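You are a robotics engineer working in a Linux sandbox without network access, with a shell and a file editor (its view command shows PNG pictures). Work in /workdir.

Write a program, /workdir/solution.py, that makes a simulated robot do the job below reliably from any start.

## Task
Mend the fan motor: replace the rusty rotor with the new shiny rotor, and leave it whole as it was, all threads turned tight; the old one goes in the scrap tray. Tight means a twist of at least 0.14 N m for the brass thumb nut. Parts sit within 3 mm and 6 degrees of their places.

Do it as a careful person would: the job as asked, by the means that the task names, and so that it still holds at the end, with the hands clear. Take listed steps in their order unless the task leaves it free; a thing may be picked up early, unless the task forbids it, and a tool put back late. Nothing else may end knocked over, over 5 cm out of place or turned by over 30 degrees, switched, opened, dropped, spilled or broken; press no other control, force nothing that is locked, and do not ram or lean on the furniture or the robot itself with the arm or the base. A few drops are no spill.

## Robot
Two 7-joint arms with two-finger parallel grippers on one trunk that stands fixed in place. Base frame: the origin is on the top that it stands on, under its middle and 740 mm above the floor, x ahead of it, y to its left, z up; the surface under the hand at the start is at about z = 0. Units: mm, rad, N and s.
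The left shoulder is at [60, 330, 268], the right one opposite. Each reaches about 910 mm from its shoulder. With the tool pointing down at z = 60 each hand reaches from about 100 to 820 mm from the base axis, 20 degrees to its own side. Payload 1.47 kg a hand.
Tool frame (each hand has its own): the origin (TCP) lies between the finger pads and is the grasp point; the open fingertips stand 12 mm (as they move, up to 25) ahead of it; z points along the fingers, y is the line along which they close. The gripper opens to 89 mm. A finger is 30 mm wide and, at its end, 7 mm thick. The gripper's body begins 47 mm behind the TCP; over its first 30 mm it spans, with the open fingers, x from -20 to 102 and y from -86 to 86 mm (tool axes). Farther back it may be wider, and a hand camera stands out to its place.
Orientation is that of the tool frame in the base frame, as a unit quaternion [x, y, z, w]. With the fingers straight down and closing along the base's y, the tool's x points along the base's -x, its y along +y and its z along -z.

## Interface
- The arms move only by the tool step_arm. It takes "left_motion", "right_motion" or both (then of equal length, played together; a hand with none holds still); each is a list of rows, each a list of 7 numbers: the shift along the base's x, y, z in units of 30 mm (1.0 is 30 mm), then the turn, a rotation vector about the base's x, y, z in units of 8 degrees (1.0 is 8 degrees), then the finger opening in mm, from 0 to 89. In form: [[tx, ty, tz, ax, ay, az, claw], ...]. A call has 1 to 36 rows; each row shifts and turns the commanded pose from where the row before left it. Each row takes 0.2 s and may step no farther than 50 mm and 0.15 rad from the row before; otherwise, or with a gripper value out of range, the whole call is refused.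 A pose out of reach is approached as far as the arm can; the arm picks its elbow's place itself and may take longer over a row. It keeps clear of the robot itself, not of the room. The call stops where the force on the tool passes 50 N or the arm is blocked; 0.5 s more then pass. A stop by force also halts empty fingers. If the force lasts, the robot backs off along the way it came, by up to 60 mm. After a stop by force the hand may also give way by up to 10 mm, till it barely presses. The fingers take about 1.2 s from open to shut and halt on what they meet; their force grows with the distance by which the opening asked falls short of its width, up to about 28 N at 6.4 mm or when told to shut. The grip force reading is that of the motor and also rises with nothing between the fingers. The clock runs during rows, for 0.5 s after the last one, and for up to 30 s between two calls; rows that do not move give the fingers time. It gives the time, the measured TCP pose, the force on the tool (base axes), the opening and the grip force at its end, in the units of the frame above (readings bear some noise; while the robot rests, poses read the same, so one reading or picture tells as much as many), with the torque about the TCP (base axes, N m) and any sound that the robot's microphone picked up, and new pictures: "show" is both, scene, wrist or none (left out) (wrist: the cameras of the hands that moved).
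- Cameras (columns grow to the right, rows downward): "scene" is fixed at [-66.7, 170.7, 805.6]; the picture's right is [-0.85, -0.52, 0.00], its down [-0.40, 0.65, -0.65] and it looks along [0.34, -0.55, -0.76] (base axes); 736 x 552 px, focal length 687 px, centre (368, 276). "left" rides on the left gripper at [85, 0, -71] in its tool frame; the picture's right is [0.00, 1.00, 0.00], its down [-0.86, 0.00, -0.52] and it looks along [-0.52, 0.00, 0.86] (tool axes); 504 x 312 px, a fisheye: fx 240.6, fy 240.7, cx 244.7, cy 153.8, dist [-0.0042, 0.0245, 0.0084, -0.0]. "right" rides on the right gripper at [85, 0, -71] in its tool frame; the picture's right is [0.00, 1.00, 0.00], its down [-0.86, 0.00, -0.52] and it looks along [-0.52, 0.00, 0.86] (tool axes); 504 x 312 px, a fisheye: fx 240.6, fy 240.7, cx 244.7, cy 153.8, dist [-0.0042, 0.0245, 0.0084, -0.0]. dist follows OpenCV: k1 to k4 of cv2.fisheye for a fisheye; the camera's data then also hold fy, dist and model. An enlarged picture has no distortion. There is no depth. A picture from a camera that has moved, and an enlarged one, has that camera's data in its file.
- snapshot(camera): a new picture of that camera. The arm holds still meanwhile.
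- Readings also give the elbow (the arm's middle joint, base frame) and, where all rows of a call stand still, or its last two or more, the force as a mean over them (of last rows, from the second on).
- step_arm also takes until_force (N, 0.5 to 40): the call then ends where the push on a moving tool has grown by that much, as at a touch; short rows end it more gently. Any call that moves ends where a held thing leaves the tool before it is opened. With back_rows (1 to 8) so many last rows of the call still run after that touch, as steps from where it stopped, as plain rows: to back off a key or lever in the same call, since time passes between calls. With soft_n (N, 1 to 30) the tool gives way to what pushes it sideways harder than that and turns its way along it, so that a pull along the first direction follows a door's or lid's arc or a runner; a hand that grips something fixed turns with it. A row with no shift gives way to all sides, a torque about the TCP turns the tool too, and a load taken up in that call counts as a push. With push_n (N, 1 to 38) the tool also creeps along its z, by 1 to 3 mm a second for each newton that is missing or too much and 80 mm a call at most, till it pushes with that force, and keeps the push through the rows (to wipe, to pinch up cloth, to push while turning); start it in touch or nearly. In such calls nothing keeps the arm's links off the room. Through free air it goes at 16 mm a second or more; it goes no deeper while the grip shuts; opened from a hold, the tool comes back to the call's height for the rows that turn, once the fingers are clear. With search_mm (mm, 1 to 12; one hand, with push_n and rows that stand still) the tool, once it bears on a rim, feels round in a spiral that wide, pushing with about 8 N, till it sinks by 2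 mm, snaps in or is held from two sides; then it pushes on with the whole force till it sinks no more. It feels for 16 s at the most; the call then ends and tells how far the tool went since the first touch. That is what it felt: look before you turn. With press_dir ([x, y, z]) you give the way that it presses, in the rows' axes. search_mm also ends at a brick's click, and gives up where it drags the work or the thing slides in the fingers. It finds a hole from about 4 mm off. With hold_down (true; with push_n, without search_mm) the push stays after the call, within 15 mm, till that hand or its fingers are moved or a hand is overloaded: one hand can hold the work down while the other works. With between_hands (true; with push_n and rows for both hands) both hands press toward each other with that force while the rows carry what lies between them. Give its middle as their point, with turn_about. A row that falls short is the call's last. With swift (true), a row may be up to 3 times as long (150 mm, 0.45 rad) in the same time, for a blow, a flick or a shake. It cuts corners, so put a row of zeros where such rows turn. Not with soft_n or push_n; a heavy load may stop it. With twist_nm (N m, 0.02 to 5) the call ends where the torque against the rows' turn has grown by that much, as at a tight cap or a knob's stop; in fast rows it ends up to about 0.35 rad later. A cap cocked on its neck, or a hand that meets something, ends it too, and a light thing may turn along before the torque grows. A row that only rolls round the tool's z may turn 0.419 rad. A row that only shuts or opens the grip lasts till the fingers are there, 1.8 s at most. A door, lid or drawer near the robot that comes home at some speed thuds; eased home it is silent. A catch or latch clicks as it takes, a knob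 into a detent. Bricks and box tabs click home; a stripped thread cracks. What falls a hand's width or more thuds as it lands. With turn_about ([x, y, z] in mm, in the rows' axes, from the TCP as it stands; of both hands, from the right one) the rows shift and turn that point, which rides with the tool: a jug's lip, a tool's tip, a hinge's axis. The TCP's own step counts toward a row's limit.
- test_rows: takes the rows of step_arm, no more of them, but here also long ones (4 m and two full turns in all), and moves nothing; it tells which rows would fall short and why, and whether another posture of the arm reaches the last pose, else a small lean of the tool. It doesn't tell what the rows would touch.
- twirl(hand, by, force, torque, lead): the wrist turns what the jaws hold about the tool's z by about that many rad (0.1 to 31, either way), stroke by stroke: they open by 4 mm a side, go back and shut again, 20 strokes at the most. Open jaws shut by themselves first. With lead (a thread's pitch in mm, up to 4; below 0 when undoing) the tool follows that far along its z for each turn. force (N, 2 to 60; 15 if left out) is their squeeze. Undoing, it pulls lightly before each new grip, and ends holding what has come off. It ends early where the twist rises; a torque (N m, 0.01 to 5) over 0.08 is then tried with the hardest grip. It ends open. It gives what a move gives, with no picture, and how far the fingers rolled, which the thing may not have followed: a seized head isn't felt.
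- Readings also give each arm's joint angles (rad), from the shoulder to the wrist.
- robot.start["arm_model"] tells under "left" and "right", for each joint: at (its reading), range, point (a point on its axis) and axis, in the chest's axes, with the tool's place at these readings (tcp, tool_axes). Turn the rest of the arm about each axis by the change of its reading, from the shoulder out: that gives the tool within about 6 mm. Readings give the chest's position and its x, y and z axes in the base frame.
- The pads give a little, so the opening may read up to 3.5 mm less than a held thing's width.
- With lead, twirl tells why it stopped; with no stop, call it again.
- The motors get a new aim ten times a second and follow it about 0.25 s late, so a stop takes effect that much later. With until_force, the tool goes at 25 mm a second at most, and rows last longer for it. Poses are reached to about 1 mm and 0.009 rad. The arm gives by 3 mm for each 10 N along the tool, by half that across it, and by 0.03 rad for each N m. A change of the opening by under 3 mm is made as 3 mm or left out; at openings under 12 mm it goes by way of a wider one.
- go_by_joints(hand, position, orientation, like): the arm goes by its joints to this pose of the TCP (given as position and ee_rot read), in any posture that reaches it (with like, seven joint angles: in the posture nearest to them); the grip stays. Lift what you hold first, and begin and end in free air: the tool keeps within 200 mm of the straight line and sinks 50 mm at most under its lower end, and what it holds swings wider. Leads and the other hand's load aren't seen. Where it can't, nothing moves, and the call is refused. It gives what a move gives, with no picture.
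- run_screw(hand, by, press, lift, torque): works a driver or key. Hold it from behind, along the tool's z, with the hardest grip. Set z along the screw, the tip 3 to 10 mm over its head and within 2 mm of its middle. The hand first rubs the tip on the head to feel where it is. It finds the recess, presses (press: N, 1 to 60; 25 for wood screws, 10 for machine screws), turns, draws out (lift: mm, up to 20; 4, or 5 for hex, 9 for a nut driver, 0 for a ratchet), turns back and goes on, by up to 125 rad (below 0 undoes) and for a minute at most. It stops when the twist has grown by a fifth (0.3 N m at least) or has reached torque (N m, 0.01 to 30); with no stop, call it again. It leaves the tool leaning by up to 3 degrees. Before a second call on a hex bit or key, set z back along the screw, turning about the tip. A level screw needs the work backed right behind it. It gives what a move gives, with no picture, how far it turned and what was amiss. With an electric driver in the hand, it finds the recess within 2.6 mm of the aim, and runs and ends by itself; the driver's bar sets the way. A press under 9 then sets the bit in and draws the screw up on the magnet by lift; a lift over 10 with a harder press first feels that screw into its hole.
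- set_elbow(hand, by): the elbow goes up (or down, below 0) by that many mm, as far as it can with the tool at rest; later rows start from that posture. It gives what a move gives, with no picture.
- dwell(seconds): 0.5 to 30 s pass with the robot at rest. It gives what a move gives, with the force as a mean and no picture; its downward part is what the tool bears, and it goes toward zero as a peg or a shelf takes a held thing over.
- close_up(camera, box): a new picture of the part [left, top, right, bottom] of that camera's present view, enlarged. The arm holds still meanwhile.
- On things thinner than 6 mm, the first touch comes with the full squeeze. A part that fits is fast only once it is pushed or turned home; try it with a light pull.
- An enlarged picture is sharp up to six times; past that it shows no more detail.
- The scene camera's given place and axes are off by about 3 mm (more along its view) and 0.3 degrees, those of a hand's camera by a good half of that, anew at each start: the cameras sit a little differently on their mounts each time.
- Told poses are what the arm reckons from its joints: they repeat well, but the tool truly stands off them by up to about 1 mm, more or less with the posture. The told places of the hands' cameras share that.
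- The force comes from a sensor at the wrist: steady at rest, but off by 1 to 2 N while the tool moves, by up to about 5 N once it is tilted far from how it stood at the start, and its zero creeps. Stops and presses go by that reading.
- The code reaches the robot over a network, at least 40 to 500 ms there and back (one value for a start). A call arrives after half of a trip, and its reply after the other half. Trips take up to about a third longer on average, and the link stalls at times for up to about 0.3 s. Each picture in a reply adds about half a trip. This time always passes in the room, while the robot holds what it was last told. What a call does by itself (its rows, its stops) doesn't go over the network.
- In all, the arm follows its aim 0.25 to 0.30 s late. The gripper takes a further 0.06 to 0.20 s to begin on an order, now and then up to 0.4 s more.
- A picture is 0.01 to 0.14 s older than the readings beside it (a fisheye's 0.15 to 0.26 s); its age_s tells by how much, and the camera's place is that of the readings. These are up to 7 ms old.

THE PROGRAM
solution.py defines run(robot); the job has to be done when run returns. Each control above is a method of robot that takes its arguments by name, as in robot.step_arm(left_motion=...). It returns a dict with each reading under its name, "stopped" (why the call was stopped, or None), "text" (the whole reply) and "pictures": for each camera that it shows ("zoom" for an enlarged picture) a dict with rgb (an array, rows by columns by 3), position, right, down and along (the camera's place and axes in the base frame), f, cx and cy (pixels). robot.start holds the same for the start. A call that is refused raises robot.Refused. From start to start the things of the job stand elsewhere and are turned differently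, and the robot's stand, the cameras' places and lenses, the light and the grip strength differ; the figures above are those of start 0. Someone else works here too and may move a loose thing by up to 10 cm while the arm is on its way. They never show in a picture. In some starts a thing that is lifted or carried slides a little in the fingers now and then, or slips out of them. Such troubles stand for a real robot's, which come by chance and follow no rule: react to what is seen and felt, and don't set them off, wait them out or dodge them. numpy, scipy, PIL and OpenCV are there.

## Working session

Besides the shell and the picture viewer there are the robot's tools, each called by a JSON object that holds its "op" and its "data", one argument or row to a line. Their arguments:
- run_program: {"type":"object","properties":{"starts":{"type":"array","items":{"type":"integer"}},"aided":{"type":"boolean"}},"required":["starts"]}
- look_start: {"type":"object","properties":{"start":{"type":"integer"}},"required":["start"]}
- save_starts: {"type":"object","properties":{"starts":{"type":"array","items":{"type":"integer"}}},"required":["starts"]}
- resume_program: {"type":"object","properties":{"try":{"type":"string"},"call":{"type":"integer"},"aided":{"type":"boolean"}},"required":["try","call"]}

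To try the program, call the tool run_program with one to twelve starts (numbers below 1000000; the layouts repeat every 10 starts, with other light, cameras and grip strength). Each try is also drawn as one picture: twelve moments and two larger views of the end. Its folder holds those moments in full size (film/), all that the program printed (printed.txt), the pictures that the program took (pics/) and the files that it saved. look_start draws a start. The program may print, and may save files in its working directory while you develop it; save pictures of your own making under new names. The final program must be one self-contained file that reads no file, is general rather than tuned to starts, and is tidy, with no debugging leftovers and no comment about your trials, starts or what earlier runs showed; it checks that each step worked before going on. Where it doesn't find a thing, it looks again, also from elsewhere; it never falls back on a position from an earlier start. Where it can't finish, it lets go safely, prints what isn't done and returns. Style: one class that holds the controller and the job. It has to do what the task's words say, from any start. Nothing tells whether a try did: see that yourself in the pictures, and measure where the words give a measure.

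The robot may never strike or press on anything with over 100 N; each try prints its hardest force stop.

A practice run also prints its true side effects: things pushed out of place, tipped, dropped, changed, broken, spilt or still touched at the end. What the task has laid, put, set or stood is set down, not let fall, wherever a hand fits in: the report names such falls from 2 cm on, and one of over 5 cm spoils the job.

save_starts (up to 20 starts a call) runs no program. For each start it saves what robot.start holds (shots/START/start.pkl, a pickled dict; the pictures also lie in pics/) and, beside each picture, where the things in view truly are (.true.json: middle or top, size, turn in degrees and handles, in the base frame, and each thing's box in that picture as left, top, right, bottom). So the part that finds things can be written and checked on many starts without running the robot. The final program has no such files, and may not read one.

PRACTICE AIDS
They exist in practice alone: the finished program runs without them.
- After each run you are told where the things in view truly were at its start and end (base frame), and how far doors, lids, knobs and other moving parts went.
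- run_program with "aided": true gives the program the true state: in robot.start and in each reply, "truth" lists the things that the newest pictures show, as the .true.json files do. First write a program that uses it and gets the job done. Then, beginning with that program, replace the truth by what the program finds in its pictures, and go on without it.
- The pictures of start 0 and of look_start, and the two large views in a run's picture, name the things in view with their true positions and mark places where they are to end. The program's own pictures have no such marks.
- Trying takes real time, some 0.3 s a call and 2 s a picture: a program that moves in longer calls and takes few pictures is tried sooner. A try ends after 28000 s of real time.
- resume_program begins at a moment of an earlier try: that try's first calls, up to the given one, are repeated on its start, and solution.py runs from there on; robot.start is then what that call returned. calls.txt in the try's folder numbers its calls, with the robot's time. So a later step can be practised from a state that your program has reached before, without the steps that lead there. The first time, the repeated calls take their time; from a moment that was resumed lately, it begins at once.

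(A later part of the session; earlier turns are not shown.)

{"op": "run_program", "data": {
  "starts": [102,103,104,105,106,107,108,109,110,111,112,121],
  "aided": true
}}

```text
start 102: the program ran to its end; ended at 732 s after 369 calls; force stops 0; side effects: none; picture: runs/036_start102/film.png
truly, at the start (base frame, mm): fan motor body middle [261.0, -282.0, 63.0], turned -86.0 degrees; shiny rotor middle [268.0, -54.0, 75.0], turned -76.0 degrees; motor end cover middle [261.0, -282.0, 111.0], turned -86.0 degrees; brass thumb nut middle [258.0, -234.0, 122.0], turned -86.0 degrees; brass thumb nut middle [265.0, -329.0, 122.0], turned -86.0 degrees; rusty rotor middle [261.0, -282.0, 103.0], turned -86.0 degrees; scrap tray top [269.0, -518.0, 4.0], turned -81.0 degrees; scrap tray middle [269.0, -518.0, 16.0], turned -81.0 degrees; fan motor leaflet middle [465.0, -230.0, 133.0], turned -82.0 degrees; motor parts rest middle [201.0, -15.0, 15.0], turned -76.0 degrees; blue work t-shirt middle [457.0, 137.0, 43.0], its own corners (two of the hem, then the upper outer ends) [[582.0, 82.0, 2.0], [463.0, 140.0, 1.0], [474.0, 271.0, 1.0], [478.0, 27.0, 1.0]], the middle of its top edge [338.0, 157.0, 4.0], 14% lying open
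truly, at the end (base frame, mm): fan motor body middle [261.0, -281.0, 63.0], turned -86.0 degrees; shiny rotor middle [261.0, -281.0, 103.0], turned 126.0 degrees; motor end cover middle [261.0, -281.0, 111.0], turned -86.0 degrees; brass thumb nut middle [258.0, -234.0, 123.0], turned -161.0 degrees; brass thumb nut middle [265.0, -329.0, 123.0], turned -169.0 degrees; rusty rotor middle [265.0, -506.0, 26.0], turned -171.0 degrees; scrap tray top [269.0, -518.0, 4.0], turned -81.0 degrees; fan motor leaflet middle [465.0, -230.0, 133.0], turned -82.0 degrees; motor parts rest middle [201.0, -15.0, 15.0], turned -76.0 degrees; scrap tray middle [269.0, -518.0, 16.0], turned -81.0 degrees; blue work t-shirt middle [457.0, 137.0, 43.0], its own corners (two of the hem, then the upper outer ends) [[582.0, 82.0, 2.0], [463.0, 140.0, 1.0], [474.0, 271.0, 1.0], [478.0, 27.0, 1.0]], the middle of its top edge [338.0, 157.0, 4.0], 14% lying open
calls 369 t 731.7 real 1835

start 103: the program ran to its end; ended at 708 s after 394 calls; force stops 0; side effects: none; picture: runs/036_start103/film.png
truly, at the start (base frame, mm): fan motor body middle [185.0, -146.0, 63.0], turned -70.0 degrees; shiny rotor middle [251.0, 100.0, 75.0], turned -87.0 degrees; motor end cover middle [185.0, -146.0, 111.0], turned -70.0 degrees; brass thumb nut middle [168.0, -101.0, 122.0], turned -70.0 degrees; brass thumb nut middle [201.0, -191.0, 122.0], turned -70.0 degrees; rusty rotor middle [185.0, -146.0, 103.0], turned -70.0 degrees; scrap tray top [192.0, -399.0, 4.0], turned -89.0 degrees; fan motor leaflet middle [430.0, -140.0, 133.0], turned -96.0 degrees; blue work t-shirt middle [481.0, 287.0, 43.0], its own corners (two of the hem, then the upper outer ends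) [[596.0, 214.0, 2.0], [487.0, 289.0, 1.0], [518.0, 417.0, 1.0], [485.0, 175.0, 1.0]], the middle of its top edge [366.0, 325.0, 4.0], 14% lying open
truly, at the end (base frame, mm): fan motor body middle [184.0, -147.0, 63.0], turned -70.0 degrees; shiny rotor middle [184.0, -147.0, 103.0], turned -98.0 degrees; motor end cover middle [184.0, -147.0, 111.0], turned -71.0 degrees; brass thumb nut middle [168.0, -102.0, 123.0], turned -143.0 degrees; brass thumb nut middle [200.0, -192.0, 123.0], turned -142.0 degrees; rusty rotor middle [192.0, -413.0, 26.0], turned -179.0 degrees; scrap tray top [192.0, -399.0, 4.0], turned -89.0 degrees; fan motor leaflet middle [430.0, -140.0, 133.0], turned -96.0 degrees; motor parts rest middle [192.0, 152.0, 15.0], turned -87.0 degrees; scrap tray middle [192.0, -399.0, 16.0], turned -89.0 degrees; blue work t-shirt middle [481.0, 287.0, 43.0], its own corners (two of the hem, then the upper outer ends) [[596.0, 214.0, 2.0], [487.0, 289.0, 1.0], [518.0, 417.0, 1.0], [485.0, 175.0, 1.0]], the middle of its top edge [366.0, 325.0, 4.0], 14% lying open
calls 394 t 708.2 real 1782

start 104: the program ran to its end; ended at 787 s after 381 calls; force stops 0; side effects: none; picture: runs/036_start104/film.png
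truly, at the start (base frame, mm): fan motor body middle [219.0, 93.0, 63.0], turned -84.0 degrees; shiny rotor middle [286.0, 328.0, 75.0], turned -94.0 degrees; motor end cover middle [219.0, 93.0, 111.0], turned -84.0 degrees; brass thumb nut middle [214.0, 141.0, 122.0], turned -84.0 degrees; brass thumb nut middle [225.0, 45.0, 122.0], turned -84.0 degrees; rusty rotor middle [219.0, 93.0, 103.0], turned -84.0 degrees; scrap tray top [186.0, -169.0, 4.0], turned -93.0 degrees; fan motor leaflet middle [451.0, 85.0, 133.0], turned -94.0 degrees; scrap tray middle [186.0, -169.0, 16.0], turned -93.0 degrees; motor parts rest middle [235.0, 387.0, 15.0], turned -94.0 degrees
truly, at the end (base frame, mm): fan motor body middle [219.0, 93.0, 63.0], turned -83.0 degrees; shiny rotor middle [219.0, 94.0, 103.0], turned 135.0 degrees; motor end cover middle [219.0, 93.0, 111.0], turned -83.0 degrees; brass thumb nut middle [214.0, 141.0, 123.0], turned -161.0 degrees; brass thumb nut middle [225.0, 46.0, 123.0], turned -178.0 degrees; rusty rotor middle [187.0, -132.0, 30.0], turned -173.0 degrees; scrap tray top [186.0, -169.0, 4.0], turned -93.0 degrees; fan motor leaflet middle [451.0, 85.0, 133.0], turned -94.0 degrees; motor parts rest middle [235.0, 387.0, 15.0], turned -94.0 degrees; scrap tray middle [186.0, -169.0, 16.0], turned -93.0 degrees
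calls 379 t 786.6 real 1932

start 105: the program ran to its end; ended at 789 s after 376 calls; force stops 0; side effects: none; picture: runs/036_start105/film.png
truly, at the start (base frame, mm): fan motor body middle [210.0, -261.0, 63.0], turned -92.0 degrees; shiny rotor middle [257.0, -70.0, 75.0], turned -70.0 degrees; motor end cover middle [210.0, -261.0, 111.0], turned -92.0 degrees; brass thumb nut middle [212.0, -213.0, 122.0], turned -92.0 degrees; brass thumb nut middle [209.0, -309.0, 122.0], turned -92.0 degrees; rusty rotor middle [210.0, -261.0, 103.0], turned -92.0 degrees; scrap tray top [253.0, -564.0, 4.0], turned -86.0 degrees; fan motor leaflet middle [485.0, -229.0, 133.0], turned -87.0 degrees; blue work t-shirt middle [443.0, 166.0, 43.0], its own corners (two of the hem, then the upper outer ends) [[568.0, 113.0, 2.0], [449.0, 169.0, 1.0], [458.0, 300.0, 1.0], [466.0, 56.0, 1.0]], the middle of its top edge [323.0, 185.0, 4.0], 14% lying open; scrap tray middle [253.0, -564.0, 16.0], turned -86.0 degrees; motor parts rest middle [186.0, -37.0, 15.0], turned -70.0 degrees
truly, at the end (base frame, mm): fan motor body middle [207.0, -263.0, 63.0], turned -94.0 degrees; shiny rotor middle [207.0, -264.0, 103.0], turned -100.0 degrees; motor end cover middle [207.0, -263.0, 111.0], turned -94.0 degrees; brass thumb nut middle [211.0, -215.0, 123.0], turned -174.0 degrees; brass thumb nut middle [204.0, -311.0, 123.0], turned -166.0 degrees; rusty rotor middle [253.0, -551.0, 26.0], turned -175.0 degrees; scrap tray top [253.0, -564.0, 4.0], turned -86.0 degrees; motor parts rest middle [186.0, -37.0, 15.0], turned -70.0 degrees; fan motor leaflet middle [485.0, -229.0, 133.0], turned -87.0 degrees; blue work t-shirt middle [443.0,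 166.0, 43.0], its own corners (two of the hem, then the upper outer ends) [[568.0, 113.0, 2.0], [449.0, 169.0, 1.0], [458.0, 300.0, 1.0], [466.0, 56.0, 1.0]], the middle of its top edge [323.0, 185.0, 4.0], 14% lying open; scrap tray middle [253.0, -564.0, 16.0], turned -86.0 degrees
calls 376 t 788.9 real 2021

start 106: the program ran to its end; ended at 692 s after 380 calls; force stops 0; side effects: none; picture: runs/036_start106/film.png
truly, at the start (base frame, mm): fan motor body middle [252.0, -264.0, 63.0], turned -78.0 degrees; shiny rotor middle [240.0, -85.0, 75.0], turned -90.0 degrees; motor end cover middle [252.0, -264.0, 111.0], turned -78.0 degrees; brass thumb nut middle [242.0, -217.0, 122.0], turned -78.0 degrees; brass thumb nut middle [262.0, -311.0, 122.0], turned -78.0 degrees; rusty rotor middle [252.0, -264.0, 103.0], turned -78.0 degrees; scrap tray top [281.0, -554.0, 4.0], turned -91.0 degrees; fan motor leaflet middle [456.0, -293.0, 133.0], turned -88.0 degrees; motor parts rest middle [185.0, -30.0, 15.0], turned -90.0 degrees; scrap tray middle [281.0, -554.0, 16.0], turned -91.0 degrees; blue work t-shirt middle [462.0, 152.0, 43.0], its own corners (two of the hem, then the upper outer ends) [[586.0, 96.0, 2.0], [468.0, 155.0, 1.0], [480.0, 285.0, 1.0], [482.0, 42.0, 1.0]], the middle of its top edge [343.0, 174.0, 4.0], 14% lying open
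truly, at the end (base frame, mm): fan motor body middle [251.0, -264.0, 63.0], turned -78.0 degrees; shiny rotor middle [251.0, -264.0, 103.0], turned -127.0 degrees; motor end cover middle [252.0, -264.0, 111.0], turned -78.0 degrees; brass thumb nut middle [241.0, -217.0, 123.0], turned -157.0 degrees; brass thumb nut middle [261.0, -311.0, 123.0], turned -165.0 degrees; rusty rotor middle [281.0, -536.0, 26.0], turned 179.0 degrees; scrap tray top [281.0, -554.0, 4.0], turned -91.0 degrees; fan motor leaflet middle [456.0, -293.0, 133.0], turned -88.0 degrees; motor parts rest middle [185.0, -30.0, 15.0], turned -90.0 degrees; blue work t-shirt middle [462.0, 152.0, 43.0], its own corners (two of the hem, then the upper outer ends) [[586.0, 96.0, 2.0], [468.0, 155.0, 1.0], [480.0, 285.0, 1.0], [482.0, 42.0, 1.0]], the middle of its top edge [343.0, 174.0, 4.0], 14% lying open; scrap tray middle [281.0, -554.0, 16.0], turned -91.0 degrees
calls 380 t 691.8 real 1796

start 107: the program ran to its end; ended at 781 s after 416 calls; force stops 0; side effects: none; picture: runs/036_start107/film.png
truly, at the start (base frame, mm): fan motor body middle [205.0, -322.0, 63.0], turned -78.0 degrees; shiny rotor middle [229.0, -110.0, 75.0], turned -87.0 degrees; motor end cover middle [205.0, -322.0, 111.0], turned -78.0 degrees; brass thumb nut middle [194.0, -275.0, 122.0], turned -78.0 degrees; brass thumb nut middle [215.0, -368.0, 122.0], turned -78.0 degrees; rusty rotor middle [205.0, -322.0, 103.0], turned -78.0 degrees; scrap tray top [202.0, -551.0, 4.0], turned -66.0 degrees; blue work t-shirt middle [473.0, 119.0, 43.0], its own corners (two of the hem, then the upper outer ends) [[592.0, 53.0, 2.0], [479.0, 121.0, 1.0], [501.0, 250.0, 1.0], [484.0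, 7.0, 1.0]], the middle of its top edge [355.0, 150.0, 4.0], 14% lying open; fan motor leaflet middle [470.0, -298.0, 133.0], turned -73.0 degrees; motor parts rest middle [171.0, -57.0, 15.0], turned -87.0 degrees; scrap tray middle [202.0, -551.0, 16.0], turned -66.0 degrees
truly, at the end (base frame, mm): fan motor body middle [204.0, -322.0, 63.0], turned -77.0 degrees; shiny rotor middle [204.0, -322.0, 103.0], turned -166.0 degrees; motor end cover middle [204.0, -322.0, 111.0], turned -77.0 degrees; brass thumb nut middle [194.0, -275.0, 123.0], turned -153.0 degrees; brass thumb nut middle [214.0, -369.0, 123.0], turned -154.0 degrees; rusty rotor middle [207.0, -563.0, 26.0], turned -156.0 degrees; scrap tray top [202.0, -551.0, 4.0], turned -66.0 degrees; fan motor leaflet middle [470.0, -298.0, 133.0], turned -73.0 degrees; motor parts rest middle [171.0, -57.0, 15.0], turned -87.0 degrees; scrap tray middle [202.0, -551.0, 16.0], turned -66.0 degrees; brown return box inner wall middle [101.0, -294.0, -148.0], turned to -0.0 degrees (shut 90.0, open 0.0); blue work t-shirt middle [473.0, 119.0, 43.0], its own corners (two of the hem, then the upper outer ends) [[592.0, 53.0, 2.0], [479.0, 121.0, 1.0], [501.0, 250.0, 1.0], [484.0, 7.0, 1.0]], the middle of its top edge [355.0, 150.0, 4.0], 14% lying open
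truly, parts that move: brown return box inner wall turns from 90 (shut) to 0 (open) degrees: -0 at the start, -0 to -0 on the way, -0 at the end
calls 416 t 781.1 real 2005

start 108: the program ran to its end; ended at 839 s after 362 calls; force stops 0; side effects: none; picture: runs/036_start108/film.png
truly, at the start (base frame, mm): fan motor body middle [232.0, -304.0, 63.0], turned -104.0 degrees; shiny rotor middle [263.0, -70.0, 75.0], turned -77.0 degrees; motor end cover middle [232.0, -304.0, 111.0], turned -104.0 degrees; brass thumb nut middle [243.0, -257.0, 122.0], turned -104.0 degrees; brass thumb nut middle [220.0, -350.0, 122.0], turned -104.0 degrees; rusty rotor middle [232.0, -304.0, 103.0], turned -104.0 degrees; scrap tray top [231.0, -517.0, 4.0], turned -87.0 degrees; fan motor leaflet middle [470.0, -291.0, 133.0], turned -81.0 degrees; blue work t-shirt middle [458.0, 139.0, 43.0], its own corners (two of the hem, then the upper outer ends) [[583.0, 84.0, 2.0], [464.0, 141.0, 1.0], [475.0, 272.0, 1.0], [480.0, 29.0, 1.0]], the middle of its top edge [338.0, 158.0, 4.0], 14% lying open; scrap tray middle [231.0, -517.0, 16.0], turned -87.0 degrees; motor parts rest middle [197.0, -28.0, 15.0], turned -77.0 degrees
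truly, at the end (base frame, mm): fan motor body middle [232.0, -304.0, 63.0], turned -104.0 degrees; shiny rotor middle [232.0, -304.0, 103.0], turned -136.0 degrees; motor end cover middle [232.0, -304.0, 111.0], turned -104.0 degrees; brass thumb nut middle [243.0, -258.0, 123.0], turned 174.0 degrees; brass thumb nut middle [220.0, -351.0, 123.0], turned 172.0 degrees; rusty rotor middle [229.0, -505.0, 26.0], turned -177.0 degrees; scrap tray top [231.0, -517.0, 4.0], turned -87.0 degrees; fan motor leaflet middle [470.0, -291.0, 133.0], turned -81.0 degrees; motor parts rest middle [197.0, -29.0, 15.0], turned -77.0 degrees; scrap tray middle [231.0, -517.0, 16.0], turned -87.0 degrees; blue work t-shirt middle [458.0, 139.0, 43.0], its own corners (two of the hem, then the upper outer ends) [[583.0, 84.0, 2.0], [464.0, 141.0, 1.0], [475.0, 272.0, 1.0], [480.0, 29.0, 1.0]], the middle of its top edge [338.0, 158.0, 4.0], 14% lying open
calls 362 t 838.7 real 2078

start 109: the program ran to its end; ended at 679 s after 386 calls; force stops 0; side effects: none; picture: runs/036_start109/film.png
truly, at the start (base frame, mm): fan motor body middle [226.0, 43.0, 63.0], turned -112.0 degrees; shiny rotor middle [277.0, 247.0, 75.0], turned -92.0 degrees; motor end cover middle [226.0, 43.0, 111.0], turned -112.0 degrees; brass thumb nut middle [245.0, 88.0, 122.0], turned -112.0 degrees; brass thumb nut middle [208.0, -1.0, 122.0], turned -112.0 degrees; rusty rotor middle [226.0, 43.0, 103.0], turned -112.0 degrees; scrap tray top [169.0, -186.0, 4.0], turned -90.0 degrees; fan motor leaflet middle [459.0, 43.0, 133.0], turned -99.0 degrees; motor parts rest middle [224.0, 305.0, 15.0], turned -92.0 degrees; blue work t-shirt middle [516.0, 434.0, 43.0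], its own corners (two of the hem, then the upper outer ends) [[626.0, 354.0, 2.0], [522.0, 435.0, 1.0], [560.0, 561.0, 1.0], [513.0, 322.0, 1.0]], the middle of its top edge [403.0, 479.0, 4.0], 14% lying open; scrap tray middle [169.0, -186.0, 16.0], turned -90.0 degrees
truly, at the end (base frame, mm): fan motor body middle [226.0, 44.0, 63.0], turned -112.0 degrees; shiny rotor middle [226.0, 44.0, 103.0], turned -86.0 degrees; motor end cover middle [226.0, 44.0, 111.0], turned -112.0 degrees; brass thumb nut middle [244.0, 88.0, 123.0], turned 166.0 degrees; brass thumb nut middle [208.0, -1.0, 123.0], turned 171.0 degrees; rusty rotor middle [168.0, -173.0, 26.0], turned 180.0 degrees; scrap tray top [169.0, -186.0, 4.0], turned -90.0 degrees; fan motor leaflet middle [459.0, 43.0, 133.0], turned -99.0 degrees; motor parts rest middle [224.0, 305.0, 15.0], turned -92.0 degrees; scrap tray middle [169.0, -186.0, 16.0], turned -90.0 degrees
calls 383 t 679.4 real 1734

start 110: the program ran to its end; ended at 315 s after 156 calls; force stops 0; side effects: none; picture: runs/036_start110/film.png
truly, at the start (base frame, mm): fan motor body middle [207.0, -288.0, 63.0], turned -92.0 degrees; shiny rotor middle [272.0, -86.0, 75.0], turned -88.0 degrees; motor end cover middle [207.0, -288.0, 111.0], turned -92.0 degrees; brass thumb nut middle [209.0, -241.0, 122.0], turned -92.0 degrees; brass thumb nut middle [206.0, -336.0, 122.0], turned -92.0 degrees; rusty rotor middle [207.0, -288.0, 103.0], turned -92.0 degrees; scrap tray top [231.0, -563.0, 4.0], turned -109.0 degrees; scrap tray middle [231.0, -563.0, 16.0], turned -109.0 degrees; motor parts rest middle [215.0, -34.0, 15.0], turned -88.0 degrees; fan motor leaflet middle [473.0, -287.0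, 133.0], turned -84.0 degrees; blue work t-shirt middle [464.0, 145.0, 43.0], its own corners (two of the hem, then the upper outer ends) [[587.0, 86.0, 2.0], [471.0, 148.0, 1.0], [486.0, 278.0, 1.0], [481.0, 35.0, 1.0]], the middle of its top edge [345.0, 170.0, 4.0], 14% lying open
truly, at the end (base frame, mm): fan motor body middle [207.0, -288.0, 63.0], turned -92.0 degrees; shiny rotor middle [273.0, -86.0, 75.0], turned -88.0 degrees; nylon spacer middle [207.0, -288.0, 103.0], turned -92.0 degrees; motor end cover middle [214.0, -99.0, 31.0], turned -43.0 degrees; brass thumb nut middle [270.0, 110.0, 8.0], turned -58.0 degrees; brass thumb nut middle [340.0, -619.0, 8.0], turned 162.0 degrees; rusty rotor middle [207.0, -288.0, 103.0], turned -92.0 degrees; scrap tray top [231.0, -563.0, 4.0], turned -109.0 degrees; motor parts rest middle [216.0, -33.0, 15.0], turned -88.0 degrees; blue work t-shirt middle [464.0, 145.0, 43.0], its own corners (two of the hem, then the upper outer ends) [[587.0, 86.0, 2.0], [471.0, 148.0, 1.0], [486.0, 278.0, 1.0], [481.0, 35.0, 1.0]], the middle of its top edge [345.0, 170.0, 4.0], 14% lying open
the cover slipped out of the fingers
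Stopped: the cover is not to be seen. Not done: take off the cover, take off the spacer, scrap the rusty rotor, fit the shiny rotor, fit the spacer, fit the cover, screw on the second nut, screw on the first nut
calls 156 t 315.0 real 785

start 111: the program ran to its end; ended at 752 s after 365 calls; force stops 0; side effects: none; picture: runs/036_start111/film.png
truly, at the start (base frame, mm): fan motor body middle [189.0, -61.0, 63.0], turned -91.0 degrees; shiny rotor middle [203.0, 101.0, 75.0], turned -85.0 degrees; motor end cover middle [189.0, -61.0, 111.0], turned -91.0 degrees; brass thumb nut middle [191.0, -13.0, 122.0], turned -91.0 degrees; brass thumb nut middle [188.0, -109.0, 122.0], turned -91.0 degrees; rusty rotor middle [189.0, -61.0, 103.0], turned -91.0 degrees; scrap tray top [250.0, -376.0, 4.0], turned -84.0 degrees; fan motor leaflet middle [422.0, -18.0, 133.0], turned -80.0 degrees; scrap tray middle [250.0, -376.0, 16.0], turned -84.0 degrees
truly, at the end (base frame, mm): fan motor body middle [189.0, -61.0, 63.0], turned -91.0 degrees; shiny rotor middle [189.0, -61.0, 103.0], turned -121.0 degrees; motor end cover middle [189.0, -61.0, 111.0], turned -92.0 degrees; brass thumb nut middle [191.0, -13.0, 123.0], turned -166.0 degrees; brass thumb nut middle [188.0, -109.0, 123.0], turned 130.0 degrees; rusty rotor middle [251.0, -363.0, 26.0], turned -173.0 degrees; scrap tray top [250.0, -376.0, 4.0], turned -84.0 degrees; fan motor leaflet middle [422.0, -18.0, 133.0], turned -80.0 degrees; motor parts rest middle [143.0, 150.0, 15.0], turned -85.0 degrees; blue work t-shirt middle [436.0, 358.0, 43.0], its own corners (two of the hem, then the upper outer ends) [[560.0, 302.0, 2.0], [442.0, 360.0, 1.0], [454.0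, 491.0, 1.0], [456.0, 247.0, 1.0]], the middle of its top edge [316.0, 379.0, 4.0], 14% lying open
calls 365 t 752.0 real 1867

start 112: the program ran to its end; ended at 647 s after 366 calls; force stops 0; side effects: none; picture: runs/036_start112/film.png
truly, at the start (base frame, mm): fan motor body middle [261.0, -281.0, 63.0], turned -86.0 degrees; shiny rotor middle [268.0, -54.0, 75.0], turned -76.0 degrees; motor end cover middle [261.0, -281.0, 111.0], turned -86.0 degrees; brass thumb nut middle [258.0, -234.0, 122.0], turned -86.0 degrees; brass thumb nut middle [265.0, -329.0, 122.0], turned -86.0 degrees; rusty rotor middle [261.0, -281.0, 103.0], turned -86.0 degrees; scrap tray top [269.0, -518.0, 4.0], turned -81.0 degrees; fan motor leaflet middle [465.0, -229.0, 133.0], turned -82.0 degrees; blue work t-shirt middle [457.0, 137.0, 43.0], its own corners (two of the hem, then the upper outer ends) [[582.0, 83.0, 2.0], [463.0, 140.0, 1.0], [474.0, 271.0, 1.0], [478.0, 27.0, 1.0]], the middle of its top edge [338.0, 157.0, 4.0], 14% lying open; motor parts rest middle [201.0, -15.0, 15.0], turned -76.0 degrees; scrap tray middle [269.0, -518.0, 16.0], turned -81.0 degrees
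truly, at the end (base frame, mm): fan motor body middle [261.0, -281.0, 63.0], turned -85.0 degrees; shiny rotor middle [261.0, -281.0, 103.0], turned 125.0 degrees; motor end cover middle [261.0, -281.0, 111.0], turned -86.0 degrees; brass thumb nut middle [257.0, -233.0, 123.0], turned -132.0 degrees; brass thumb nut middle [265.0, -329.0, 123.0], turned -162.0 degrees; rusty rotor middle [266.0, -503.0, 26.0], turned -171.0 degrees; scrap tray top [269.0, -518.0, 4.0], turned -81.0 degrees; fan motor leaflet middle [465.0, -229.0, 133.0], turned -82.0 degrees; motor parts rest middle [201.0, -15.0, 15.0], turned -76.0 degrees; scrap tray middle [269.0, -518.0, 16.0], turned -81.0 degrees; blue work t-shirt middle [457.0, 137.0, 43.0], its own corners (two of the hem, then the upper outer ends) [[582.0, 83.0, 2.0], [463.0, 140.0, 1.0], [474.0, 271.0, 1.0], [478.0, 27.0, 1.0]], the middle of its top edge [338.0, 157.0, 4.0], 14% lying open
calls 366 t 646.5 real 1697

start 121: the program ran to its end; ended at 711 s after 364 calls; force stops 0; side effects: none; picture: runs/036_start121/film.png
truly, at the start (base frame, mm): fan motor body middle [189.0, -61.0, 63.0], turned -91.0 degrees; shiny rotor middle [203.0, 101.0, 75.0], turned -85.0 degrees; motor end cover middle [189.0, -61.0, 111.0], turned -91.0 degrees; brass thumb nut middle [191.0, -13.0, 122.0], turned -91.0 degrees; brass thumb nut middle [188.0, -109.0, 122.0], turned -91.0 degrees; rusty rotor middle [189.0, -61.0, 103.0], turned -91.0 degrees; scrap tray top [250.0, -376.0, 4.0], turned -84.0 degrees; fan motor leaflet middle [422.0, -18.0, 133.0], turned -80.0 degrees; scrap tray middle [250.0, -376.0, 16.0], turned -84.0 degrees
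truly, at the end (base frame, mm): fan motor body middle [189.0, -61.0, 63.0], turned -91.0 degrees; shiny rotor middle [189.0, -61.0, 103.0], turned -121.0 degrees; motor end cover middle [189.0, -60.0, 111.0], turned -91.0 degrees; brass thumb nut middle [190.0, -13.0, 123.0], turned -149.0 degrees; brass thumb nut middle [188.0, -109.0, 123.0], turned -166.0 degrees; rusty rotor middle [251.0, -364.0, 26.0], turned -172.0 degrees; scrap tray top [250.0, -376.0, 4.0], turned -84.0 degrees; fan motor leaflet middle [422.0, -18.0, 133.0], turned -80.0 degrees; motor parts rest middle [143.0, 150.0, 15.0], turned -85.0 degrees; blue work t-shirt middle [436.0, 358.0, 43.0], its own corners (two of the hem, then the upper outer ends) [[560.0, 302.0, 2.0], [442.0, 360.0, 1.0], [454.0, 491.0, 1.0], [456.0, 247.0, 1.0]], the middle of its top edge [316.0, 379.0, 4.0], 14% lying open
calls 364 t 710.8 real 1769
```

```bash
cd /workdir && ./ev.sh 036_start110 | tail -30
```

```text
036_start110 111:heard: thud | 111:SLIP  | 116:sight-(cover 12) | 122:sight-(cover 12) | 155:locate-()
```

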